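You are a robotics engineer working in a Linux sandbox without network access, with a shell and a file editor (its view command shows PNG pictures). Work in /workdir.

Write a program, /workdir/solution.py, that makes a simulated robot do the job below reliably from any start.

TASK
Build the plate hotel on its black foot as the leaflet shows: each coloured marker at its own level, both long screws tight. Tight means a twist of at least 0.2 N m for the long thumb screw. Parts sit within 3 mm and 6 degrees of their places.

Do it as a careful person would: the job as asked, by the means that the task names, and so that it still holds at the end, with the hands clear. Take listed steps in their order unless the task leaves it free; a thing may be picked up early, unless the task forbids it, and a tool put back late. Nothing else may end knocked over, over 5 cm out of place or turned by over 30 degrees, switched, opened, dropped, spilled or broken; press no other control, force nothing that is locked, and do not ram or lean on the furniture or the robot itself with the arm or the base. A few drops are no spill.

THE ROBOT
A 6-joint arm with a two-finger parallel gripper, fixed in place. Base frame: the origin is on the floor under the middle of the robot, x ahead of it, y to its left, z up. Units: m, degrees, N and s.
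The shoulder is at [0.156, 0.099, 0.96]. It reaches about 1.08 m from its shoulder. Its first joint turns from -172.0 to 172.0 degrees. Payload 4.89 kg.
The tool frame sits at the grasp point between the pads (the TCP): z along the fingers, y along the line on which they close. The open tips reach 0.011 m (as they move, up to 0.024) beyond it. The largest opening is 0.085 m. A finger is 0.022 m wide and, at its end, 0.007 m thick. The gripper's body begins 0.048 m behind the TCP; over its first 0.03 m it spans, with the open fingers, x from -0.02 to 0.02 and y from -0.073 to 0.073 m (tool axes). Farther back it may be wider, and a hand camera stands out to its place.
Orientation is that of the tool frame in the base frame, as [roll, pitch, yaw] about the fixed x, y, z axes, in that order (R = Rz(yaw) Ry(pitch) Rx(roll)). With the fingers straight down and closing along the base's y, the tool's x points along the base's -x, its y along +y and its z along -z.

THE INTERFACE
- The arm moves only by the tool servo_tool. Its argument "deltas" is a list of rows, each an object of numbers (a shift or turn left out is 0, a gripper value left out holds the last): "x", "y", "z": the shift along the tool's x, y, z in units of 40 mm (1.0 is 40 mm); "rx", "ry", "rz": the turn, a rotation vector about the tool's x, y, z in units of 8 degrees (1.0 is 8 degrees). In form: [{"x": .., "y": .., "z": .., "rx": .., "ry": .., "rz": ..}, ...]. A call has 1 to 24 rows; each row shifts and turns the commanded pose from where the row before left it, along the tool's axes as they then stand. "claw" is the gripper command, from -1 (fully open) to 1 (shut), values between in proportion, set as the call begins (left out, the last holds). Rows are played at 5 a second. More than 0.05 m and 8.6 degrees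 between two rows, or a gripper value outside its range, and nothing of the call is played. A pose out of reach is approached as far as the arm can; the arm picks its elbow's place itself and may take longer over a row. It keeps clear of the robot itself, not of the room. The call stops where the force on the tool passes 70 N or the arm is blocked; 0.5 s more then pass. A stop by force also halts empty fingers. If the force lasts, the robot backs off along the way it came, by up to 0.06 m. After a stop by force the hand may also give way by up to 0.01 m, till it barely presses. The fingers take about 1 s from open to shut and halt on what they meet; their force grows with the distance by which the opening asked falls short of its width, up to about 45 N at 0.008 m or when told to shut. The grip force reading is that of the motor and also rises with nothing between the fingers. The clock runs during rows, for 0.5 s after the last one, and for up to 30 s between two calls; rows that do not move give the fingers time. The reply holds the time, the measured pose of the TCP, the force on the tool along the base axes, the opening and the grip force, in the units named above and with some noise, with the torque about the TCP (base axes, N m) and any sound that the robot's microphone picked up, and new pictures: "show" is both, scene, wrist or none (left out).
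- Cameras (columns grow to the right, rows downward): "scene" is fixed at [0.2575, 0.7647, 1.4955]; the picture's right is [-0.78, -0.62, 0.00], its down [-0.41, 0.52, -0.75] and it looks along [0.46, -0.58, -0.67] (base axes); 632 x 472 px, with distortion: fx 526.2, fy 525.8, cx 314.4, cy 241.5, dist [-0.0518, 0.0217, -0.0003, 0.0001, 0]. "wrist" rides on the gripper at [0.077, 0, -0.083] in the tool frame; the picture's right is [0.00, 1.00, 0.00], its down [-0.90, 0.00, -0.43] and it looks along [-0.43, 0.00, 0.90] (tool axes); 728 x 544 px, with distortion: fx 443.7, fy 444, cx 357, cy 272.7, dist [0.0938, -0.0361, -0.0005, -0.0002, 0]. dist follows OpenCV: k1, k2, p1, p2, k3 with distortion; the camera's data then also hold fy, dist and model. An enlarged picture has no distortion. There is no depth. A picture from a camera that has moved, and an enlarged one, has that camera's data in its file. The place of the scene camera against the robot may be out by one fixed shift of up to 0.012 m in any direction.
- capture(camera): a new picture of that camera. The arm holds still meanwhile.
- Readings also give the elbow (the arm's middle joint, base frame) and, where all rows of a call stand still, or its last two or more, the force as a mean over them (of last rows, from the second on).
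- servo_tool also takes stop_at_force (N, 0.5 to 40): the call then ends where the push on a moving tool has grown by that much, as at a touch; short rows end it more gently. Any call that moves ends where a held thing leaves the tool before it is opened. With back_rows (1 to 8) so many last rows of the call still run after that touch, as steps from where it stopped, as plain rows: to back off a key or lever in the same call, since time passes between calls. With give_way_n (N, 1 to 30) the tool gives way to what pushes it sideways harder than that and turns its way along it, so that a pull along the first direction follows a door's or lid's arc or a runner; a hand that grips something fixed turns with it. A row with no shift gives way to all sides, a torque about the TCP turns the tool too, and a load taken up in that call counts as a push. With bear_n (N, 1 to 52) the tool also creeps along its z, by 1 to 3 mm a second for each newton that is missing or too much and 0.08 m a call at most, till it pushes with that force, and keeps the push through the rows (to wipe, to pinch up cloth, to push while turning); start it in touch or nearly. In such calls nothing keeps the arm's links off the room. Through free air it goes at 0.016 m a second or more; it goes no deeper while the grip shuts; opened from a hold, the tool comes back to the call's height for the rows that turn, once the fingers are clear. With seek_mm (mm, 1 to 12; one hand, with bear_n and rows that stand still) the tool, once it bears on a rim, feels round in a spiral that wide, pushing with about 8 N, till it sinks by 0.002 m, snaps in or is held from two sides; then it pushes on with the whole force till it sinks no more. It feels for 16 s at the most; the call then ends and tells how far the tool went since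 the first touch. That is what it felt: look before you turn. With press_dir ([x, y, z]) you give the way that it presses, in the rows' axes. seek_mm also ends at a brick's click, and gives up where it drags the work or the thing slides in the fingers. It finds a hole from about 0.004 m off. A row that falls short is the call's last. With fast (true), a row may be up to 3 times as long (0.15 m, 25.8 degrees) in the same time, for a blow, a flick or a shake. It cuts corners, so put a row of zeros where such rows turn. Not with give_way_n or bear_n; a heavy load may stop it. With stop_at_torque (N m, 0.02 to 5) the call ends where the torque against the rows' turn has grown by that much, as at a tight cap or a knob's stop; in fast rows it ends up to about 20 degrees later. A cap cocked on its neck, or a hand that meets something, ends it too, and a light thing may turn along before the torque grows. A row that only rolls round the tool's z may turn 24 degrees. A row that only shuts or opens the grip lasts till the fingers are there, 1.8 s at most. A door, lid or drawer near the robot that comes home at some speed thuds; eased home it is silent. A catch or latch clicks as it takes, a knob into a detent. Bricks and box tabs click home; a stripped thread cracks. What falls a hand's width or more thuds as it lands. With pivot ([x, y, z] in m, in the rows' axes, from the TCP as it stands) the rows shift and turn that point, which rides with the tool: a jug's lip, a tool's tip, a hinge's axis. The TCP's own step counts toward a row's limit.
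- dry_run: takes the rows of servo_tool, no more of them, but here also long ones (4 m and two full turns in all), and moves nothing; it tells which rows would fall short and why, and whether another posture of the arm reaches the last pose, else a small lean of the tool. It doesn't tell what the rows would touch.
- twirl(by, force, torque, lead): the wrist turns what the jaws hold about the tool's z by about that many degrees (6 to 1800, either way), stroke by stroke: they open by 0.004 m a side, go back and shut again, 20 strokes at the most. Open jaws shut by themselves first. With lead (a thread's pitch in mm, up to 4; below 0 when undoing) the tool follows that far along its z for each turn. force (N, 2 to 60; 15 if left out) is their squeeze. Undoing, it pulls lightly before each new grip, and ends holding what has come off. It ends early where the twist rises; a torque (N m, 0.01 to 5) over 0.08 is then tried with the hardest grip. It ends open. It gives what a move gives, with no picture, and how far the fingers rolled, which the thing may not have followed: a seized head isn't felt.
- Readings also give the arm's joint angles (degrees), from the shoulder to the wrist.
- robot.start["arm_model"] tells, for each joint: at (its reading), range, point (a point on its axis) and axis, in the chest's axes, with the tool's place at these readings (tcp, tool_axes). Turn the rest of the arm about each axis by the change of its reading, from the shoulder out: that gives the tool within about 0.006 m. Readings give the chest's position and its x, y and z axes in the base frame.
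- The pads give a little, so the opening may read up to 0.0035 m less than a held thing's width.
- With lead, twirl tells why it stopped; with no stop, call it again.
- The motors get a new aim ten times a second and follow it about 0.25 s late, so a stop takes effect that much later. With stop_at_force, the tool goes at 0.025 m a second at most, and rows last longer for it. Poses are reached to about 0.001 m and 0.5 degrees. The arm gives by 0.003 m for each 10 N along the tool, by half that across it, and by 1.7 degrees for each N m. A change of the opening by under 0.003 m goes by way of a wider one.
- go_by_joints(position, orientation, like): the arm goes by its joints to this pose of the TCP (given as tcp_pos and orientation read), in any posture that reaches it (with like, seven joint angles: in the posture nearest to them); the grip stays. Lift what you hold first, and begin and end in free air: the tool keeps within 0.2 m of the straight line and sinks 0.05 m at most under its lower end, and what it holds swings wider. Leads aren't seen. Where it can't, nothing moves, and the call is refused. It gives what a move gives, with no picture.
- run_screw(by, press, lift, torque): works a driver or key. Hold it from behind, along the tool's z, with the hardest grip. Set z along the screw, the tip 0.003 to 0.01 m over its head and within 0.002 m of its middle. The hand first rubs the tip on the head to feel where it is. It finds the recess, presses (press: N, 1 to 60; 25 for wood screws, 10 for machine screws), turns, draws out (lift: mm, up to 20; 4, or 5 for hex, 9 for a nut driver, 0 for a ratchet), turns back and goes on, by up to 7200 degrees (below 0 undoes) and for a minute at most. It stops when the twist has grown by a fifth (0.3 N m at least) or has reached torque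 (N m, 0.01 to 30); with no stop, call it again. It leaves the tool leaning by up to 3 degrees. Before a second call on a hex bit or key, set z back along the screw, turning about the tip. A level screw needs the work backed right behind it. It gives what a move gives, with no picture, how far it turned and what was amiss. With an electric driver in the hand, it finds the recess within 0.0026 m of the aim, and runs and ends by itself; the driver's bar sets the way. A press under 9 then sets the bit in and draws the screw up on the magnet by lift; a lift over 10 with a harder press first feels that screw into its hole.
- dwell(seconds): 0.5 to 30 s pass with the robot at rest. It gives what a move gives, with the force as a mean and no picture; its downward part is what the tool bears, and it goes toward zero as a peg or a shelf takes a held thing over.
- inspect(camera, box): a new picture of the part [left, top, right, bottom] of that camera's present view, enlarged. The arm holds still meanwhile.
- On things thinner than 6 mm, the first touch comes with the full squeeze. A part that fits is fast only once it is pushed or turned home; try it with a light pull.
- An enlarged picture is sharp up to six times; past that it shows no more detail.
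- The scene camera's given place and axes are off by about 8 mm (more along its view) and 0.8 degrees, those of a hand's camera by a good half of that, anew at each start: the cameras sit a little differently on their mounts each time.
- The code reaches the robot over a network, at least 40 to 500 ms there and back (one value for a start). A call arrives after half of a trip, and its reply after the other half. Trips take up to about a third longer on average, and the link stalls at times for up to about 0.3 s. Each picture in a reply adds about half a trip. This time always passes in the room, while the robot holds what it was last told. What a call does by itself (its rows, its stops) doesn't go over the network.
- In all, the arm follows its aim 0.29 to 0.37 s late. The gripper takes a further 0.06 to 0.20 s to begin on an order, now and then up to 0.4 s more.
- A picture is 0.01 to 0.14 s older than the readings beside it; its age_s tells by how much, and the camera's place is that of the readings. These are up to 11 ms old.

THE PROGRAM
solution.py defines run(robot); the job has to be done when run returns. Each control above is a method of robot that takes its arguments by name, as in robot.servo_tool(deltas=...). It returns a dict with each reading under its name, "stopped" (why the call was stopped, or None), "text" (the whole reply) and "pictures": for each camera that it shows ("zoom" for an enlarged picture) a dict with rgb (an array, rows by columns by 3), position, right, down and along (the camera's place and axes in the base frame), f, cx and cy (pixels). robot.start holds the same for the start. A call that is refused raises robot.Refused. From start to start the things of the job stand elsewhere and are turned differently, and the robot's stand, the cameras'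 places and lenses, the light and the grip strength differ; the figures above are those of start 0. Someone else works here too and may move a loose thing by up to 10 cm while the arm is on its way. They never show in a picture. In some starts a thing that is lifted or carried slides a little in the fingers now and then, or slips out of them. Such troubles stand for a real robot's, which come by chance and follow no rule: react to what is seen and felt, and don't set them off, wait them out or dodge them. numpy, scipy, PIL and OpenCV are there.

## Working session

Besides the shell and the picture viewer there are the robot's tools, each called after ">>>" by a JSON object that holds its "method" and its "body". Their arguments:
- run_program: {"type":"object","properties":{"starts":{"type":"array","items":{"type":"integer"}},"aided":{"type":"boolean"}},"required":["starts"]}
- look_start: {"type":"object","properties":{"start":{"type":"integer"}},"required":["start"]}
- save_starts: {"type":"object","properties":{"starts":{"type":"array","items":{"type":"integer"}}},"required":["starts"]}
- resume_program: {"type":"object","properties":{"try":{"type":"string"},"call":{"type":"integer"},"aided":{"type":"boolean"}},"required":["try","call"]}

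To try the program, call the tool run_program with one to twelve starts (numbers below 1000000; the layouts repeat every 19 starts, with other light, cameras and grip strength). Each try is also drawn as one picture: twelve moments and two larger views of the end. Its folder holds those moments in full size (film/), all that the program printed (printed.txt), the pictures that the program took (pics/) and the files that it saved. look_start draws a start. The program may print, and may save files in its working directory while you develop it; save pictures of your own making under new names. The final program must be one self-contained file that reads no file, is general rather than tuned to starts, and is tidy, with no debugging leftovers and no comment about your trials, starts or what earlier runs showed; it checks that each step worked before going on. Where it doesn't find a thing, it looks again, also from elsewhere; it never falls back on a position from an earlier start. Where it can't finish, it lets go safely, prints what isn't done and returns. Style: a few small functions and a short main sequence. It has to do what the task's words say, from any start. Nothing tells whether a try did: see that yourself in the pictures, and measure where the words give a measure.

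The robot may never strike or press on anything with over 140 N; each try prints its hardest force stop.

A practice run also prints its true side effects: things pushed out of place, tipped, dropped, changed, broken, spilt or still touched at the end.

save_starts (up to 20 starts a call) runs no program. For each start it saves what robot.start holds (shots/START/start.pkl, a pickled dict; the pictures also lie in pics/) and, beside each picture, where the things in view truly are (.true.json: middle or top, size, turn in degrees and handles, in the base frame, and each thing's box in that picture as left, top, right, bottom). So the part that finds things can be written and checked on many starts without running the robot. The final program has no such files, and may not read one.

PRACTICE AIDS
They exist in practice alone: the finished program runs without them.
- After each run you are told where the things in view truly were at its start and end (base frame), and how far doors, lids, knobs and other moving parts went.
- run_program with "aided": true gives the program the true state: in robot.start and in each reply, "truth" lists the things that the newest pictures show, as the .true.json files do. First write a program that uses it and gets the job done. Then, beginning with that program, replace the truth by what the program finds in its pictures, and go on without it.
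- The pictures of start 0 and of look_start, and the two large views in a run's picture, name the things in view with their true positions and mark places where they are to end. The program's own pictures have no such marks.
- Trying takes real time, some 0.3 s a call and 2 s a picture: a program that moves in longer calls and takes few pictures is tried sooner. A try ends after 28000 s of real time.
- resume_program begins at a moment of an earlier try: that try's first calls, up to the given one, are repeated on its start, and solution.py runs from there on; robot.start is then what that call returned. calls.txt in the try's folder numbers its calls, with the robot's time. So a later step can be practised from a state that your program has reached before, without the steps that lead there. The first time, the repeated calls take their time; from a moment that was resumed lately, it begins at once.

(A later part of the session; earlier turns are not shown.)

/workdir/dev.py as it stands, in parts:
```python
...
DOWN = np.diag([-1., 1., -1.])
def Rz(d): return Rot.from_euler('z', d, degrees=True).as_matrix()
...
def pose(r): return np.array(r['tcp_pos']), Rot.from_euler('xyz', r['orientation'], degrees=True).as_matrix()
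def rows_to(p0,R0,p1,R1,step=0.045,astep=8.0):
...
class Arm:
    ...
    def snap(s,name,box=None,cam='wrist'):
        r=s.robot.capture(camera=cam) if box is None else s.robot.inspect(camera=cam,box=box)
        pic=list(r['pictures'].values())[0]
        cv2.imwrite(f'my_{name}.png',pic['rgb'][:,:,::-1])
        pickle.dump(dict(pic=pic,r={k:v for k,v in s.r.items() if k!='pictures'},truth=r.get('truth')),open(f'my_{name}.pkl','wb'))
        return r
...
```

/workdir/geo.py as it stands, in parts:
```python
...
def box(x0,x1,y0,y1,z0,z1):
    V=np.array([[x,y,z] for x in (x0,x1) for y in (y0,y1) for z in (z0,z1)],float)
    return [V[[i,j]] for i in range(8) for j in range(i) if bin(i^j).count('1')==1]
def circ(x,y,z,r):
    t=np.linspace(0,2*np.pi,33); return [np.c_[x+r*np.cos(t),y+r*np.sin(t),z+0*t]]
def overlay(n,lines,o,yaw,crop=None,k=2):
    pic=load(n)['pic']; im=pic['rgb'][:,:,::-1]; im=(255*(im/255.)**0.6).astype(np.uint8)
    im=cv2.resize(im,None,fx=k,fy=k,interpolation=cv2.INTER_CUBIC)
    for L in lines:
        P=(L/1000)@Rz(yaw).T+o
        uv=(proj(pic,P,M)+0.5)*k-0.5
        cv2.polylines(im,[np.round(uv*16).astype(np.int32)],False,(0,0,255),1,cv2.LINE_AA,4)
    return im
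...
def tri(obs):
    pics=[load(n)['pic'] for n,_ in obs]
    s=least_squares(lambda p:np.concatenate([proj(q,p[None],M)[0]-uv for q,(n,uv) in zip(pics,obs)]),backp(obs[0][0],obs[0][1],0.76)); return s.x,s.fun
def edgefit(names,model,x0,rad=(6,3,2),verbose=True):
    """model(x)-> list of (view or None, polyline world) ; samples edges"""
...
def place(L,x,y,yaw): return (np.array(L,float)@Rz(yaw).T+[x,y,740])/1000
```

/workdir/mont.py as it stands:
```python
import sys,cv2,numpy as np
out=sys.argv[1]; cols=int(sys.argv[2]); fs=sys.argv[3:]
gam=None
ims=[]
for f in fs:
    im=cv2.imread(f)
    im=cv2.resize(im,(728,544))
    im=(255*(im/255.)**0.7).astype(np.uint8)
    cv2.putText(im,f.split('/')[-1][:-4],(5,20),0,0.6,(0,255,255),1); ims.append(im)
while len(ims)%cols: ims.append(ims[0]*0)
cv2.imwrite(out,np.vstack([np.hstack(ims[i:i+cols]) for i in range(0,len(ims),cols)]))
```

>>> {"method": "run_program", "body": {"starts": [1]}}

```text
start 1: the program ran to its end; ended at 101 s after 64 calls; force stops 0; side effects: none; picture: runs/009_start1/film.png
truly, at the start (base frame, m): red level marker middle [0.756, -0.074, 0.752], turned -115.0 degrees; hotel shelf middle [0.745, 0.16, 0.749], turned -90.0 degrees; spacer block middle [0.921, 0.16, 0.761], turned 162.0 degrees; yellow level marker middle [0.756, 0.02, 0.752], turned 96.0 degrees; hotel shelf middle [0.751, -0.164, 0.749], turned -87.0 degrees; spacer block middle [0.957, -0.171, 0.761], turned 150.0 degrees; green level marker middle [0.625, -0.026, 0.752], turned 107.0 degrees; hotel shelf middle [0.776, 0.278, 0.749], turned -90.0 degrees; spacer block middle [0.99, 0.301, 0.761], turned -99.0 degrees; blue level marker middle [0.756, 0.035, 0.747], turned -96.0 degrees;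 hotel shelf middle [0.736, -0.294, 0.749], turned -88.0 degrees; spacer block middle [0.975, -0.305, 0.761], turned -116.0 degrees; purple level marker middle [0.648, 0.075, 0.752], turned -136.0 degrees; hotel shelf middle [0.73, 0.421, 0.749], turned -105.0 degrees; head block middle [0.848, -0.449, 0.747], turned -29.0 degrees; long thumb screw middle [0.92, 0.493, 0.846], turned -96.0 degrees
truly, at the end (base frame, m): red level marker middle [0.756, -0.074, 0.752], turned -115.0 degrees; hotel shelf middle [0.745, 0.16, 0.749], turned -90.0 degrees; spacer block middle [0.921, 0.16, 0.761], turned 162.0 degrees; yellow level marker middle [0.756, 0.02, 0.752], turned 96.0 degrees; hotel shelf middle [0.751, -0.164, 0.749], turned -87.0 degrees; spacer block middle [0.957, -0.171, 0.761], turned 150.0 degrees; green level marker middle [0.625, -0.026, 0.752], turned 107.0 degrees; hotel shelf middle [0.776, 0.278, 0.749], turned -90.0 degrees; spacer block middle [0.99, 0.301, 0.761], turned -99.0 degrees; blue level marker middle [0.756, 0.035, 0.747], turned -96.0 degrees; hotel shelf middle [0.736, -0.294, 0.749], turned -88.0 degrees; spacer block middle [0.975, -0.305, 0.761], turned -116.0 degrees; purple level marker middle [0.648, 0.075, 0.752], turned -136.0 degrees; hotel shelf middle [0.73, 0.421, 0.749], turned -105.0 degrees; head block middle [0.848, -0.449, 0.747], turned -29.0 degrees; long thumb screw middle [0.92, 0.493, 0.846], turned -96.0 degrees
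.09 -0.98] [ 0.09  0.05 -0.29]
1 [ 0.58  1.7  -0.03] [-0.2  -0.02 -0.05] | [ 0.58  1.7  -0.03] [-0.2  -0.02 -0.05] | [ 0.58  1.7  -0.03] [-0.2  -0.02 -0.05] | [-0.32  1.4  -0.13] [-0.2  -0.02 -0.05]
2 [-0.68  0.07 -0.37] [-0.04 -0.14 -0.15] | [-0.68  0.07 -0.37] [-0.04 -0.14 -0.15] | [-0.68  0.07 -0.37] [-0.04 -0.14 -0.15] | [ 0.22  0.17 -0.27] [-0.04 -0.14 -0.15]
3 [-0.68 -0.63  1.03] [-0.07 -0.07 -0.01] | [-0.58 -0.63  1.23] [-0.07 -0.07 -0.01] | [-0.58 -0.63  1.23] [-0.07 -0.07 -0.01] | [-1.18  0.07  0.63] [-0.07 -0.07 -0.01]
0 [1.59 2.52 2.82] [-0.04 -0.09  0.06] | [1.49 2.32 2.72] [-0.04 -0.09 -0.04] | [1.49 2.32 2.72] [-0.04 -0.09 -0.04] | [0.99 1.22 1.62] [-0.04 -0.09 -0.04]
1 [1.87 0.89 1.15] [-0.   -0.   -0.05] | [1.97 0.89 1.15] [-0.   -0.   -0.05] | [1.97 0.89 1.15] [-0.   -0.   -0.05] | [ 0.87  0.39 -0.05] [-0.   -0.   -0.05]
2 [-1.26  1.23  1.32] [-0.08 -0.27 -0.07] | [-1.26  1.23  1.32] [-0.08 -0.27 -0.07] | [-1.26  1.23  1.32] [-0.08 -0.27 -0.07] | [-0.86  0.13  0.32] [-0.08 -0.27 -0.07]
3 [-0.19  0.82  0.22] [-0.18  0.08 -0.  ] | [-0.09  0.82  0.42] [-0.18  0.08 -0.  ] | [-0.09  0.82  0.42] [-0.18  0.08 -0.  ] | [-0.19  0.82  0.32] [-0.18  0.08 -0.  ]
0 [-0.52  1.2  -1.63] [-0.24 -0.2   0.08] | [-0.32  1.2  -1.73] [-0.14 -0.03  0.18] | [-0.32  1.2  -1.73] [-0.14 -0.03  0.18] | [-0.32  1.2  -1.73] [-0.14 -0.03  0.18]
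1 [ 0.37 -0.7  -0.62] [ 0.18  0.13 -0.1 ] | [ 0.37 -0.8  -0.62] [ 0.18  0.13 -0.1 ] | [ 0.37 -0.8  -0.62] [ 0.18  0.13 -0.1 ] | [ 0.37 -0.8  -0.62] [ 0.18  0.13 -0.1 ]
2 [1.96 1.75 1.86] [0.14 0.04 0.29] | [1.96 1.75 1.86] [0.14 0.04 0.29] | [1.96 1.75 1.96] [0.14 0.04 0.29] | [0.36 0.95 1.66] [ 0.09 -0.05  0.29]
3 [-0.16  0.19  0.13] [-0.08  0.31  0.11] | [-0.16  0.19  0.33] [-0.09  0.21  0.11] | [-0.16  0.19  0.33] [-0.09  0.21  0.11] | [-0.16  0.19  0.33] [-0.09  0.21  0.11]
0 [-0.24 -0.26  0.13] [ 0.09 -0.2   0.06] | [-0.14 -0.06 -0.07] [ 0.02 -0.14  0.16] | [-0.14 -0.06 -0.07] [ 0.02 -0.14  0.16] | [-0.14 -0.06 -0.07] [ 0.02 -0.14  0.16]
1 [-0.34 -0.53  1.01] [-0.14  0.15 -0.03] | [-0.34 -0.53  1.01] [-0.14  0.15 -0.03] | [-0.34 -0.53  1.01] [-0.14  0.15 -0.03] | [-0.34 -0.53  1.01] [-0.14  0.15 -0.03]
2 [0.35 1.37 1.05] [-0.2   0.11  0.22] | [0.35 1.37 1.05] [-0.2   0.11  0.22] | [0.35 1.37 1.05] [-0.2   0.11  0.22] | [-0.15  0.17  0.35] [-0.2   0.11  0.22]
3 [ 0.17 -0.01  0.74] [ 0.11  0.09 -0.03] | [ 0.17 -0.01  0.94] [ 0.1  -0.01 -0.03] | [ 0.17 -0.01  0.94] [ 0.1  -0.01 -0.03] | [ 0.17 -0.01 -0.06] [ 0.1  -0.01 -0.03]
```

```bash
cd /workdir; d=$(ls -d runs/*|tail -1); cat $d/printed.txt
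```

```text
0 [-0.11  2.39 -2.08] [ 0.03  0.14 -0.19] | [-0.11  1.99 -1.98] [ 0.09  0.05 -0.29] | [-0.11  1.99 -1.98] [ 0.09  0.05 -0.29] | [ 0.29  1.09 -0.98] [ 0.09  0.05 -0.29]
1 [ 0.58  1.7  -0.03] [-0.2  -0.02 -0.05] | [ 0.58  1.7  -0.03] [-0.2  -0.02 -0.05] | [ 0.58  1.7  -0.03] [-0.2  -0.02 -0.05] | [-0.32  1.4  -0.13] [-0.2  -0.02 -0.05]
2 [-0.68  0.07 -0.37] [-0.04 -0.14 -0.15] | [-0.68  0.07 -0.37] [-0.04 -0.14 -0.15] | [-0.68  0.07 -0.37] [-0.04 -0.14 -0.15] | [ 0.22  0.17 -0.27] [-0.04 -0.14 -0.15]
3 [-0.68 -0.63  1.03] [-0.07 -0.07 -0.01] | [-0.58 -0.63  1.23] [-0.07 -0.07 -0.01] | [-0.58 -0.63  1.23] [-0.07 -0.07 -0.01] | [-1.18  0.07  0.63] [-0.07 -0.07 -0.01]
0 [1.59 2.52 2.82] [-0.04 -0.09  0.06] | [1.49 2.32 2.72] [-0.04 -0.09 -0.04] | [1.49 2.32 2.72] [-0.04 -0.09 -0.04] | [0.99 1.22 1.62] [-0.04 -0.09 -0.04]
1 [1.87 0.89 1.15] [-0.   -0.   -0.05] | [1.97 0.89 1.15] [-0.   -0.   -0.05] | [1.97 0.89 1.15] [-0.   -0.   -0.05] | [ 0.87  0.39 -0.05] [-0.   -0.   -0.05]
2 [-1.26  1.23  1.32] [-0.08 -0.27 -0.07] | [-1.26  1.23  1.32] [-0.08 -0.27 -0.07] | [-1.26  1.23  1.32] [-0.08 -0.27 -0.07] | [-0.86  0.13  0.32] [-0.08 -0.27 -0.07]
3 [-0.19  0.82  0.22] [-0.18  0.08 -0.  ] | [-0.09  0.82  0.42] [-0.18  0.08 -0.  ] | [-0.09  0.82  0.42] [-0.18  0.08 -0.  ] | [-0.19  0.82  0.32] [-0.18  0.08 -0.  ]
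0 [-0.52  1.2  -1.63] [-0.24 -0.2   0.08] | [-0.32  1.2  -1.73] [-0.14 -0.03  0.18] | [-0.32  1.2  -1.73] [-0.14 -0.03  0.18] | [-0.32  1.2  -1.73] [-0.14 -0.03  0.18]
1 [ 0.37 -0.7  -0.62] [ 0.18  0.13 -0.1 ] | [ 0.37 -0.8  -0.62] [ 0.18  0.13 -0.1 ] | [ 0.37 -0.8  -0.62] [ 0.18  0.13 -0.1 ] | [ 0.37 -0.8  -0.62] [ 0.18  0.13 -0.1 ]
2 [1.96 1.75 1.86] [0.14 0.04 0.29] | [1.96 1.75 1.86] [0.14 0.04 0.29] | [1.96 1.75 1.96] [0.14 0.04 0.29] | [0.36 0.95 1.66] [ 0.09 -0.05  0.29]
3 [-0.16  0.19  0.13] [-0.08  0.31  0.11] | [-0.16  0.19  0.33] [-0.09  0.21  0.11] | [-0.16  0.19  0.33] [-0.09  0.21  0.11] | [-0.16  0.19  0.33] [-0.09  0.21  0.11]
0 [-0.24 -0.26  0.13] [ 0.09 -0.2   0.06] | [-0.14 -0.06 -0.07] [ 0.02 -0.14  0.16] | [-0.14 -0.06 -0.07] [ 0.02 -0.14  0.16] | [-0.14 -0.06 -0.07] [ 0.02 -0.14  0.16]
1 [-0.34 -0.53  1.01] [-0.14  0.15 -0.03] | [-0.34 -0.53  1.01] [-0.14  0.15 -0.03] | [-0.34 -0.53  1.01] [-0.14  0.15 -0.03] | [-0.34 -0.53  1.01] [-0.14  0.15 -0.03]
2 [0.35 1.37 1.05] [-0.2   0.11  0.22] | [0.35 1.37 1.05] [-0.2   0.11  0.22] | [0.35 1.37 1.05] [-0.2   0.11  0.22] | [-0.15  0.17  0.35] [-0.2   0.11  0.22]
3 [ 0.17 -0.01  0.74] [ 0.11  0.09 -0.03] | [ 0.17 -0.01  0.94] [ 0.1  -0.01 -0.03] | [ 0.17 -0.01  0.94] [ 0.1  -0.01 -0.03] | [ 0.17 -0.01 -0.06] [ 0.1  -0.01 -0.03]
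```

```bash
cd /workdir; cat > body.py <<'EOF'
class A2(Arm):
    def __init__(s,robot):
        super().__init__(robot); s.p,s.R=pose(s.r)
    def go(s,P,R=None,step=0.045,**kw):
        P=np.array(P,float); R=s.R if R is None else R
        rows=rows_to(s.p,s.R,P,R,step)
        for i in range(0,len(rows),24):
            s.r=s.robot.servo_tool(deltas=rows[i:i+24],**kw)
            if s.r['stopped']: break
        q,Q=pose(s.r)
        print(f"t={s.r['t']} to {P.round(4)} err {((q-P)*1e3).round(1)} F {s.r['ft_force']} T {s.r['wrist_torque']} w {s.r['opening']} g {s.r['finger_force']}",s.r['stopped'], {k:v for k,v in s.r.items() if 'sound' in k or 'heard' in k})
        if s.r['stopped']: print(s.r['text']); s.p,s.R=q,Q
        else: s.p,s.R=P,R
        return s.r
    def grip(s,w):
        s.r=s.robot.servo_tool(deltas=[{}],claw=float(np.clip(1-2*w/0.085,-1,1))); print('grip',s.r['t'],s.r['opening'],s.r['finger_force'],s.r['ft_force'],s.r['stopped'])
def run(robot):
    np.set_printoptions(precision=4,suppress=True,linewidth=150)
    a=A2(robot)
    F=np.array([0.7701,0.0502,0.756]); RF=Rz(-89.88)
    def job(name,P,R,G,RG,w,zt,dz=0.035):
        P=np.array(P); G=np.array(G)
        a.go(P+[0,0,0.05],R,claw=1-2*w/0.085); a.snap(name+'0')
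        a.go(P,step=0.005,stop_at_force=5); a.grip(0); a.snap(name+'1')
        a.go(P+[0,0,0.09],step=0.02); a.go(G+[0,0,0.06],RG); a.go(G+[0,0,dz],step=0.005); a.snap(name+'2')
        a.go(G+[0,0,-0.004],step=0.002,stop_at_force=8); a.snap(name+'3')
        a.go(a.p+[0,0,0.0002])
        a.grip(w); a.go(a.p+[0,0,0.06],step=0.02); r=a.snap(name+'4')
        for t in r['truth']:
            if abs(t['centre'][1]-0.06)<0.05 and t['centre'][0]<0.85: print('   ',t)
    job('sh',[0.61874,-0.10736,0.764],Rz(90.94)@DOWN,F+[0,0,0.024],Rz(90.12)@DOWN,0.056,0)
    job('mk',[0.7006,0.0622,0.777],Rz(90)@DOWN,F+RF@[-0.036,-0.037,0.014+0.027],Rz(90)@DOWN,0.026,0,0.02)
    a.go(a.p+[0,0,0.04])
    job('sp',[0.91906,-0.1128,0.766],Rz(-46.79)@DOWN,F+[0,0,0.014+0.026],Rz(-89.88)@DOWN,0.056,0,0.02)
    a.go(a.p+[-0.1,0,0.05],DOWN); a.snap('end'); a.snap('ends',[230,160,390,280],'scene')
EOF
cat dev.py body.py > solution.py
```

```text
(no output)
```

>>> {"method": "run_program", "body": {"starts": [0], "aided": true}}

```text
start 0: the program ran to its end; ended at 78 s after 49 calls; force stops 0; side effects: none; picture: runs/010_start0/film.png
truly, at the start (base frame, m): red level marker middle [0.573, -0.008, 0.752], turned -19.0 degrees; hotel shelf middle [0.677, 0.209, 0.749], turned -94.0 degrees; spacer block middle [0.932, 0.165, 0.761], turned 45.0 degrees; yellow level marker middle [0.701, 0.062, 0.752], turned -20.0 degrees; hotel shelf middle [0.673, -0.107, 0.749], turned -89.0 degrees; spacer block middle [0.927, -0.105, 0.761], turned -47.0 degrees; green level marker middle [0.808, -0.057, 0.752], turned 114.0 degrees; hotel shelf middle [0.69, 0.34, 0.749], turned -92.0 degrees; spacer block middle [0.89, 0.304, 0.761], turned -152.0 degrees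; blue level marker middle [0.859, 0.063, 0.757], turned -141.0 degrees; hotel shelf middle [0.687, -0.257, 0.749], turned -96.0 degrees; spacer block middle [0.981, -0.224, 0.761], turned -7.0 degrees; purple level marker middle [0.61, 0.058, 0.752], turned 147.0 degrees; hotel shelf middle [0.725, 0.498, 0.749], turned -73.0 degrees; head block middle [0.933, -0.314, 0.747], turned -1.0 degrees; long thumb screw middle [0.93, 0.493, 0.846], turned -107.0 degrees
truly, at the end (base frame, m): red level marker middle [0.573, -0.008, 0.752], turned -19.0 degrees; hotel shelf middle [0.677, 0.209, 0.749], turned -94.0 degrees; spacer block middle [0.932, 0.165, 0.761], turned 45.0 degrees; yellow level marker middle [0.733, 0.086, 0.773], turned -19.0 degrees; hotel shelf middle [0.825, 0.05, 0.765], turned -90.0 degrees; spacer block middle [0.781, 0.05, 0.791], turned -90.0 degrees; green level marker middle [0.808, -0.057, 0.752], turned 114.0 degrees; hotel shelf middle [0.69, 0.34, 0.749], turned -92.0 degrees; spacer block middle [0.89, 0.304, 0.761], turned -152.0 degrees; blue level marker middle [0.859, 0.063, 0.757], turned -141.0 degrees; hotel shelf middle [0.687, -0.257, 0.749], turned -96.0 degrees; spacer block middle [0.981, -0.224, 0.761], turned -7.0 degrees; purple level marker middle [0.61, 0.058, 0.752], turned 147.0 degrees; hotel shelf middle [0.725, 0.498, 0.749], turned -73.0 degrees; head block middle [0.933, -0.314, 0.747], turned -1.0 degrees; long thumb screw middle [0.93, 0.493, 0.846], turned -107.0 degrees
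.02, 0.0, 0.0] w 0.0264 g 0.1 None {}
t=51.4 to [ 0.9191 -0.1128  0.816 ] err [-1.2  0.8 -0.3] F [-0.3, -0.7, 0.4] T [-0.01, 0.04, 0.0] w 0.0566 g 0.0 None {}
t=54.8 to [ 0.9191 -0.1128  0.766 ] err [0.2 0.6 1. ] F [-0.2, -0.1, 0.7] T [0.04, 0.0, 0.02] w 0.0566 g 0.0 None {}
grip 57.1 0.0437 44.0 [-2.4, 0.9, 3.0] None
t=59.3 to [ 0.9191 -0.1128  0.856 ] err [0.5 0.2 0.2] F [0.0, 0.0, -2.9] T [0.02, -0.02, 0.0] w 0.0437 g 44.3 None {}
t=62.2 to [0.7701 0.0502 0.856 ] err [ 1.3 -0.6  0.3] F [-0.1, -0.4, -2.6] T [-0.04, 0.0, 0.01] w 0.0437 g 44.4 None {}
t=65.8 to [0.7701 0.0502 0.816 ] err [ 0.1 -0.2  0.1] F [-0.5, 0.3, -3.2] T [0.01, -0.03, 0.02] w 0.0437 g 43.9 None {}
t=69.8 to [0.7701 0.0502 0.792 ] err [0.1 0.3 5. ] F [-0.2, 0.0, -2.5] T [0.0, 0.01, 0.02] w 0.0437 g 44.1 stopped in row 13: the force on the tool changed by as much as was asked; the commanded pose now lies on the row's line, as far along as the tool got {}
t: 69.8
tcp_pos: [0.7702, 0.0505, 0.797]
orientation: [179.8, 0.0, 90.3]
ft_force: [-0.2, 0.0, -2.5]
wrist_torque: [0.0, 0.01, 0.02]
opening: 0.0437
finger_force: 44.1
joint angles: [-6.8, 42.2, 0.0, 84.8, 127.2, 90.0, 82.9]
elbow: [0.3435, -0.0297, 1.275]
joints allow a turn about the tool's z of: [90.0, -250.0]
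chest position: [-0.0, -0.0, 0.96]
chest axes: [[1.0, 0.0, -0.0001], [0.0, 1.0, 0.0], [0.0001, 0.0, 1.0]]
stopped in row 13: the force on the tool changed by as much as was asked; the commanded pose now lies on the row's line, as far along as the tool got
t=71.2 to [0.7702 0.0505 0.7972] err [0.1 0.  0. ] F [0.5, -1.1, -1.8] T [0.02, 0.0, 0.0] w 0.0437 g 43.8 None {}
grip 72.7 0.0563 0.1 [0.4, -0.6, 0.4] None
t=74.1 to [0.7702 0.0505 0.8572] err [-1.   0.4  0.5] F [0.6, 0.1, -0.6] T [0.02, 0.0, 0.03] w 0.0563 g 0.1 None {}
    {'name': 'yellow level marker', 'centre': [0.733, 0.086, 0.773], 'size': [0.015, 0.015, 0.025], 'yaw': -19.0, 'tilt': 0, 'foot_top_z': [0.76, 0.785]}
    {'name': 'hotel shelf', 'centre': [0.825, 0.05, 0.765], 'size': [0.102, 0.205, 0.018], 'yaw': -90.0, 'tilt': 0, 'foot_top_z': [0.756, 0.774]}
    {'name': 'spacer block', 'centre': [0.781, 0.05, 0.791], 'size': [0.102, 0.066, 0.043], 'yaw': -90.0, 'tilt': 0, 'foot_top_z': [0.77, 0.813]}
    {'name': 'purple level marker', 'centre': [0.61, 0.058, 0.752], 'size': [0.015, 0.015, 0.025], 'yaw': 147.0, 'tilt': 0, 'foot_top_z': [0.74, 0.765]}
t=77.7 to [0.6702 0.0505 0.9072] err [-0.9 -0.7  0.8] F [-0.4, -0.5, -1.0] T [-0.01, 0.01, 0.0] w 0.0563 g 0.0 None {}
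```

```bash
cd /workdir; d=$(ls -d runs/*|tail -1); echo $d; cat $d/printed.txt | grep -v "^chest\|^elbow\|^joint"; python3 mont.py v/a.png 3 $d/my_sh[024].png $d/my_mk[024].png $d/my_sp[024].png
```

```text
runs/010_start0
t=3.2 to [ 0.6187 -0.1074  0.814 ] err [-1.8  0.5 -1. ] F [0.2, 0.4, 0.2] T [0.0, 0.01, -0.02] w 0.0564 g 0.0 None {}
t=6.5 to [ 0.6187 -0.1074  0.764 ] err [-0.   0.4  1. ] F [-0.1, -0.3, 0.6] T [-0.01, 0.02, -0.01] w 0.0564 g 0.0 None {}
grip 8.8 0.0442 44.0 [0.3, 0.6, -0.3] None
t=11.1 to [ 0.6187 -0.1074  0.854 ] err [-1.8  1.1  0.1] F [0.4, 0.8, -1.8] T [-0.05, 0.1, 0.02] w 0.0442 g 43.8 None {}
t=13.1 to [0.7701 0.0502 0.84  ] err [1.9 1.5 0.8] F [0.2, -0.3, -1.0] T [0.02, 0.05, 0.01] w 0.0442 g 43.9 None {}
t=15.1 to [0.7701 0.0502 0.815 ] err [0.2 0.4 0.7] F [0.7, 0.0, -1.6] T [0.01, 0.02, 0.02] w 0.0442 g 44.0 None {}
t=20.2 to [0.7701 0.0502 0.776 ] err [0.1 0.3 5.2] F [-0.7, 0.4, 0.3] T [0.1, 0.07, -0.03] w 0.0442 g 43.4 stopped in row 20: the force on the tool changed by as much as was asked; the commanded pose now lies on the row's line, as far along as the tool got {}
t: 20.2
tcp_pos: [0.7702, 0.0505, 0.7812]
orientation: [179.9, 0.1, -89.8]
ft_force: [-0.7, 0.4, 0.3]
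wrist_torque: [0.1, 0.07, -0.03]
opening: 0.0442
finger_force: 43.4
stopped in row 20: the force on the tool changed by as much as was asked; the commanded pose now lies on the row's line, as far along as the tool got
t=21.6 to [0.7702 0.0505 0.7814] err [-0.2  0.   0.1] F [0.7, 0.3, -1.8] T [-0.06, 0.06, 0.02] w 0.0442 g 44.3 None {}
grip 23.0 0.0565 0.0 [0.5, 0.0, -0.6] None
t=24.5 to [0.7702 0.0505 0.8414] err [ 0.1 -0.7  1.3] F [1.1, 0.9, 0.4] T [-0.01, -0.01, 0.01] w 0.0565 g 0.0 None {}
    {'name': 'yellow level marker', 'centre': [0.701, 0.062, 0.752], 'size': [0.015, 0.015, 0.025], 'yaw': -20.0, 'tilt': 0, 'foot_top_z': [0.74, 0.765]}
    {'name': 'hotel shelf', 'centre': [0.824, 0.05, 0.765], 'size': [0.102, 0.205, 0.018], 'yaw': -90.0, 'tilt': 0, 'foot_top_z': [0.756, 0.774]}
    {'name': 'purple level marker', 'centre': [0.61, 0.058, 0.752], 'size': [0.015, 0.015, 0.025], 'yaw': 147.0, 'tilt': 0, 'foot_top_z': [0.74, 0.765]}
t=26.1 to [0.7006 0.0622 0.827 ] err [ 0.2 -1.7 -0.2] F [-0.3, 0.3, -0.7] T [-0.02, -0.02, 0.03] w 0.0265 g 0.1 None {}
t=29.4 to [0.7006 0.0622 0.777 ] err [-0.9 -0.5  1.1] F [-0.2, 0.0, 0.0] T [0.01, -0.02, -0.01] w 0.0265 g 0.1 None {}
grip 31.1 0.0146 45.0 [-0.4, -0.6, -0.5] None
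t=33.3 to [0.7006 0.0622 0.867 ] err [-1.  -0.4  1. ] F [-0.2, -0.5, -0.7] T [-0.05, -0.02, -0.02] w 0.0146 g 44.7 None {}
t=34.3 to [0.733  0.0861 0.857 ] err [-0.2 -0.   1.3] F [0.2, 0.2, -1.2] T [0.0, 0.0, -0.02] w 0.0146 g 45.0 None {}
t=36.8 to [0.733  0.0861 0.817 ] err [-0.9 -0.6  1.9] F [0.0, -1.3, -0.1] T [-0.01, 0.02, 0.01] w 0.0146 g 44.7 None {}
t=40.9 to [0.733  0.0861 0.793 ] err [ 0.1 -0.4  4.9] F [0.0, -0.4, 1.4] T [0.03, 0.06, -0.02] w 0.0146 g 45.6 stopped in row 13: the force on the tool changed by as much as was asked; the commanded pose now lies on the row's line, as far along as the tool got {}
t: 40.9
tcp_pos: [0.7331, 0.0857, 0.7979]
orientation: [179.9, -0.2, -90.3]
ft_force: [0.0, -0.4, 1.4]
wrist_torque: [0.03, 0.06, -0.02]
opening: 0.0146
finger_force: 45.6
stopped in row 13: the force on the tool changed by as much as was asked; the commanded pose now lies on the row's line, as far along as the tool got
t=42.4 to [0.7331 0.0857 0.7981] err [ 0.   0.  -0.2] F [0.7, 0.3, 1.5] T [0.02, 0.01, -0.01] w 0.0146 g 44.9 None {}
grip 43.9 0.0264 0.1 [-0.2, 0.0, -0.2] None
t=45.5 to [0.7331 0.0857 0.8581] err [-1.   0.9 -0. ] F [1.2, -0.1, 0.3] T [0.0, 0.01, 0.0] w 0.0264 g 0.1 None {}
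    {'name': 'yellow level marker', 'centre': [0.733, 0.086, 0.773], 'size': [0.015, 0.015, 0.025], 'yaw': -19.0, 'tilt': 0, 'foot_top_z': [0.76, 0.785]}
    {'name': 'hotel shelf', 'centre': [0.825, 0.05, 0.765], 'size': [0.102, 0.205, 0.018], 'yaw': -90.0, 'tilt': 0, 'foot_top_z': [0.756, 0.774]}
    {'name': 'purple level marker', 'centre': [0.61, 0.058, 0.752], 'size': [0.015, 0.015, 0.025], 'yaw': 147.0, 'tilt': 0, 'foot_top_z': [0.74, 0.765]}
t=46.9 to [0.7331 0.0857 0.8981] err [-0.6  2.1  0.1] F [-0.2, -1.1, 0.2] T [-0.02, 0.0, 0.0] w 0.0264 g 0.1 None {}
t=51.4 to [ 0.9191 -0.1128  0.816 ] err [-1.2  0.8 -0.3] F [-0.3, -0.7, 0.4] T [-0.01, 0.04, 0.0] w 0.0566 g 0.0 None {}
t=54.8 to [ 0.9191 -0.1128  0.766 ] err [0.2 0.6 1. ] F [-0.2, -0.1, 0.7] T [0.04, 0.0, 0.02] w 0.0566 g 0.0 None {}
grip 57.1 0.0437 44.0 [-2.4, 0.9, 3.0] None
t=59.3 to [ 0.9191 -0.1128  0.856 ] err [0.5 0.2 0.2] F [0.0, 0.0, -2.9] T [0.02, -0.02, 0.0] w 0.0437 g 44.3 None {}
t=62.2 to [0.7701 0.0502 0.856 ] err [ 1.3 -0.6  0.3] F [-0.1, -0.4, -2.6] T [-0.04, 0.0, 0.01] w 0.0437 g 44.4 None {}
t=65.8 to [0.7701 0.0502 0.816 ] err [ 0.1 -0.2  0.1] F [-0.5, 0.3, -3.2] T [0.01, -0.03, 0.02] w 0.0437 g 43.9 None {}
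t=69.8 to [0.7701 0.0502 0.792 ] err [0.1 0.3 5. ] F [-0.2, 0.0, -2.5] T [0.0, 0.01, 0.02] w 0.0437 g 44.1 stopped in row 13: the force on the tool changed by as much as was asked; the commanded pose now lies on the row's line, as far along as the tool got {}
t: 69.8
tcp_pos: [0.7702, 0.0505, 0.797]
orientation: [179.8, 0.0, 90.3]
ft_force: [-0.2, 0.0, -2.5]
wrist_torque: [0.0, 0.01, 0.02]
opening: 0.0437
finger_force: 44.1
stopped in row 13: the force on the tool changed by as much as was asked; the commanded pose now lies on the row's line, as far along as the tool got
t=71.2 to [0.7702 0.0505 0.7972] err [0.1 0.  0. ] F [0.5, -1.1, -1.8] T [0.02, 0.0, 0.0] w 0.0437 g 43.8 None {}
grip 72.7 0.0563 0.1 [0.4, -0.6, 0.4] None
t=74.1 to [0.7702 0.0505 0.8572] err [-1.   0.4  0.5] F [0.6, 0.1, -0.6] T [0.02, 0.0, 0.03] w 0.0563 g 0.1 None {}
    {'name': 'yellow level marker', 'centre': [0.733, 0.086, 0.773], 'size': [0.015, 0.015, 0.025], 'yaw': -19.0, 'tilt': 0, 'foot_top_z': [0.76, 0.785]}
    {'name': 'hotel shelf', 'centre': [0.825, 0.05, 0.765], 'size': [0.102, 0.205, 0.018], 'yaw': -90.0, 'tilt': 0, 'foot_top_z': [0.756, 0.774]}
    {'name': 'spacer block', 'centre': [0.781, 0.05, 0.791], 'size': [0.102, 0.066, 0.043], 'yaw': -90.0, 'tilt': 0, 'foot_top_z': [0.77, 0.813]}
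    {'name': 'purple level marker', 'centre': [0.61, 0.058, 0.752], 'size': [0.015, 0.015, 0.025], 'yaw': 147.0, 'tilt': 0, 'foot_top_z': [0.74, 0.765]}
t=77.7 to [0.6702 0.0505 0.9072] err [-0.9 -0.7  0.8] F [-0.4, -0.5, -1.0] T [-0.01, 0.01, 0.0] w 0.0563 g 0.0 None {}
```

View /workdir/v/a.png

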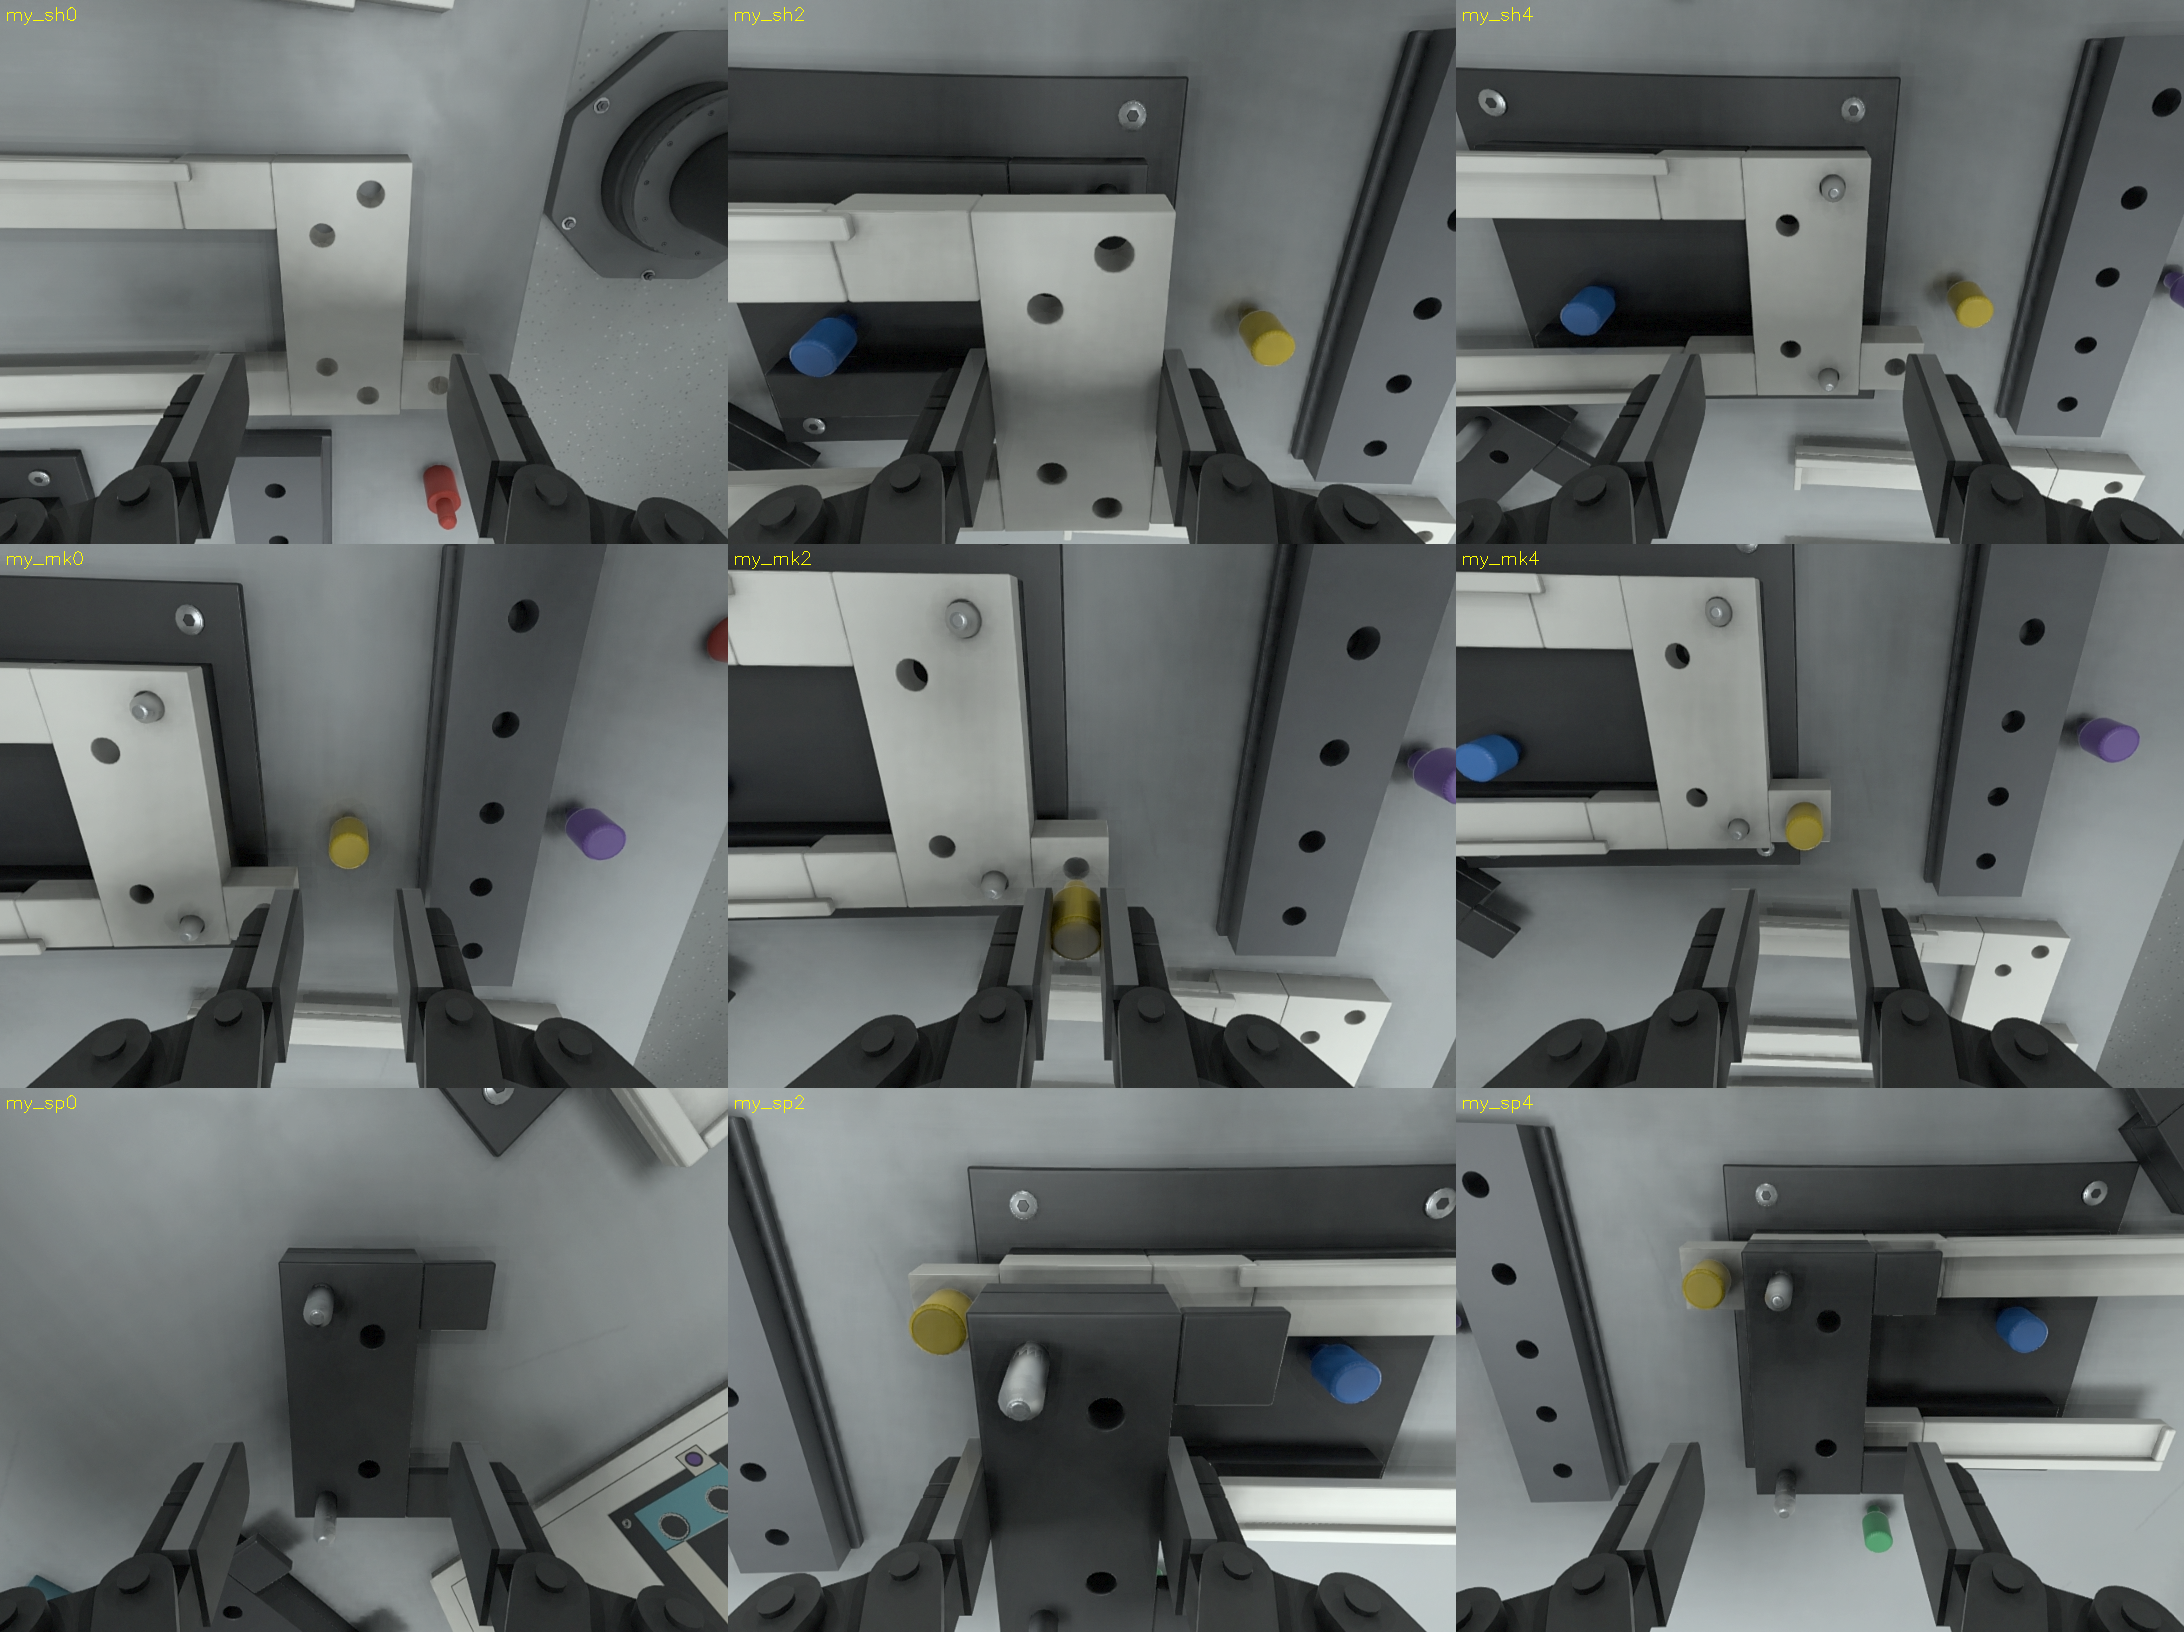

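```bash
cd /workdir; cat > g3.py <<'EOF'
from geo import *
import geo
np.set_printoptions(precision=2,suppress=True,linewidth=150)
Z0=0.55
def foot(x):
    X,Y,yaw,w,yb,yf,sx,sy0,sy1,sr,sz,top,rh,pz=x
    L=[(None,circ(s*27,7,top,rh)[0]) for s in (-1,1)]
    L+=[(None,circ(s*sx,y,sz,sr)[0]) for s in (-1,1) for y in (sy0,sy1)]
    L+=[(['ft0','ft0z0'],[[-w,yb,pz],[w,yb,pz]]),(['ft0','ft1','ft2','ft3'],[[-w,yf,pz],[w,yf,pz]]),(['ft0','ft1','ft1z0','ft2','ft2z0'],[[-w,yb,pz],[-w,yf,pz]]),(['ft0','ft1','ft1z0','ft3','ft3z0'],[[w,yb,pz],[w,yf,pz]])]
    L+=[(['ft1z0'],[[-w,yb,Z0],[w,yb,Z0]]),(['ft2z0'],[[w,yb,Z0],[w,yf,Z0]]),(['ft3z0'],[[-w,yb,Z0],[-w,yf,Z0]])]
    return [(v,place(l,X,Y,yaw)) for v,l in L]
x=edgefit([f'ft{i}{s}' for i in range(4) for s in ('','z0')],foot,[770.84,50.13,-89.9,75,-33,127,64,-17,111,4.7,6,16.6,4.2,5.5],rad=(4,2,1.5))
print(dict(zip('X Y yaw w yb yf sx sy0 sy1 sr sz top rh pz'.split(),x.round(2).tolist())))
o=np.array([x[0],x[1],740+Z0])/1000; yaw=x[2]
def loc(p): return (p-o)@Rz(yaw)*1e3
def rack(x):
    cx,cy,top,r,pitch,hw,hd=x
    L=[(None,circ(cx+k*pitch,cy,top+Z0,r)[0]) for k in range(-2,3)]
    L+=[(None,[[cx-hw,cy+s*hd,top+Z0],[cx+hw,cy+s*hd,top+Z0]]) for s in (-1,1)]+[(None,[[cx+s*hw,cy-hd,top+Z0],[cx+s*hw,cy+hd,top+Z0]]) for s in (-1,1)]
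    return [(v,place(l,o[0]*1e3,o[1]*1e3,yaw)) for v,l in L]
x=edgefit(['ft0z1','ft2z1','ft3z1','sh0','sh4','sh3','sh8'],rack,[-0.7,-122,16,4.5,33,85,19],rad=(6,3,2)); print('rack',x)
L=box(x[0]-x[5],x[0]+x[5],x[1]-x[6],x[1]+x[6],4,x[2])+box(x[0]-x[5]-1,x[0]+x[5]+1,x[1]-x[6]-3,x[1]+x[6]+3,0,4)
cv2.imwrite('v/a.png',np.hstack([overlay('ft3z1',L,o,yaw,k=1),overlay('sh4',L,o,yaw,k=1)]))
# leaflet corners
for nm,ob in [('bl',[('sc0',(80,186)),('sc1',(105,183))]),('tl',[('sc1',(103,486))])]: 
    if len(ob)>1: print(nm,loc(tri(ob)[0]))
# stand
h=np.array([[914.55,437.74],[931.64,494.62]]); c=h.mean(0); sy=np.degrees(np.arctan2(*(h[1]-h[0])[::-1]))
def stand(x):
    X,Y,yw,a,b,t=x
    L=[[[-a,s*b,t],[a,s*b,t]] for s in (-1,1)]+[[[s*a,-b,t],[s*a,b,t]] for s in (-1,1)]
    return [(None,place(l,X,Y,yw)) for l in L]
x=edgefit(['sc0z1','sc1z1','sc2z1'],stand,[c[0],c[1],sy,50,19,50.5],rad=(12,6,3,2)); print('stand',x)
so=np.array([x[0],x[1],740+Z0])/1000
L=box(-x[3],x[3],-x[4],x[4],4,x[5]-Z0)+box(-x[3]-1,x[3]+1,-x[4]-3,x[4]+3,0,4)+circ(30,0,x[5]-Z0,4)+circ(-30,0,x[5]-Z0,4)
a=np.hstack([overlay('sc1z1',L,so,x[2],k=1),overlay('sc0z1',L,so,x[2],k=1)])
k=np.array([910.45,433.86,945.85])/1000
L=sum([circ(0,0,z,r) for z,r in ((0,12.5),(-1.5,13.5),(-16,13.5),(-16,8),(-22,8),(-22,2.6),(-60,2.6))],[])
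b=np.hstack([overlay('sc1z0',L,k,0,k=1),overlay('sc2z0',L,k,0,k=1)])
cv2.imwrite('v/b.png',np.vstack([cv2.imread('v/a.png'),a,b]))
p=np.array([701.9,62.2,740+Z0])/1000
for dx in (0,):
  L=sum([circ(0,0,z,r) for z,r in ((0,2.6),(1.5,4),(10,4),(10,7),(10.6,7.5),(24,7.5),(25,6.5))],[])
  cv2.imwrite('v/c.png',np.hstack([overlay('mk1z0',L,p,0)[300:1088,400:950],overlay('mk0z0',L,p,0)[300:1088,400:950]]))
EOF
python3 g3.py
```

```text
n 1399 med 0.2636433526669634
{'X': 770.8, 'Y': 50.2, 'yaw': -90.05, 'w': 74.57, 'yb': -33.8, 'yf': 127.38, 'sx': 63.97, 'sy0': -16.89, 'sy1': 112.86, 'sr': 4.42, 'sz': 7.3, 'top': 16.72, 'rh': 4.23, 'pz': 5.5}
n 1101 med 0.25980012705144667
rack [   0.06 -121.85   16.19    4.48   32.99   86.1    19.98]Traceback (most recent call last):
  File "/workdir/g3.py", line 23, in <module>
    cv2.imwrite('v/a.png',np.hstack([overlay('ft3z1',L,o,yaw,k=1),overlay('sh4',L,o,yaw,k=1)]))
                          ~~~~~~~~~^^^^^^^^^^^^^^^^^^^^^^^^^^^^^^^^^^^^^^^^^^^^^^^^^^^^^^^^^^^
    return _nx.concatenate(arrs, 1, dtype=dtype, casting=casting)
           ~~~~~~~~~~~~~~~^^^^^^^^^^^^^^^^^^^^^^^^^^^^^^^^^^^^^^^
ValueError: all the input array dimensions except for the concatenation axis must match exactly, but along dimension 0, the array at index 0 has size 543 and the array at index 1 has size 544
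```

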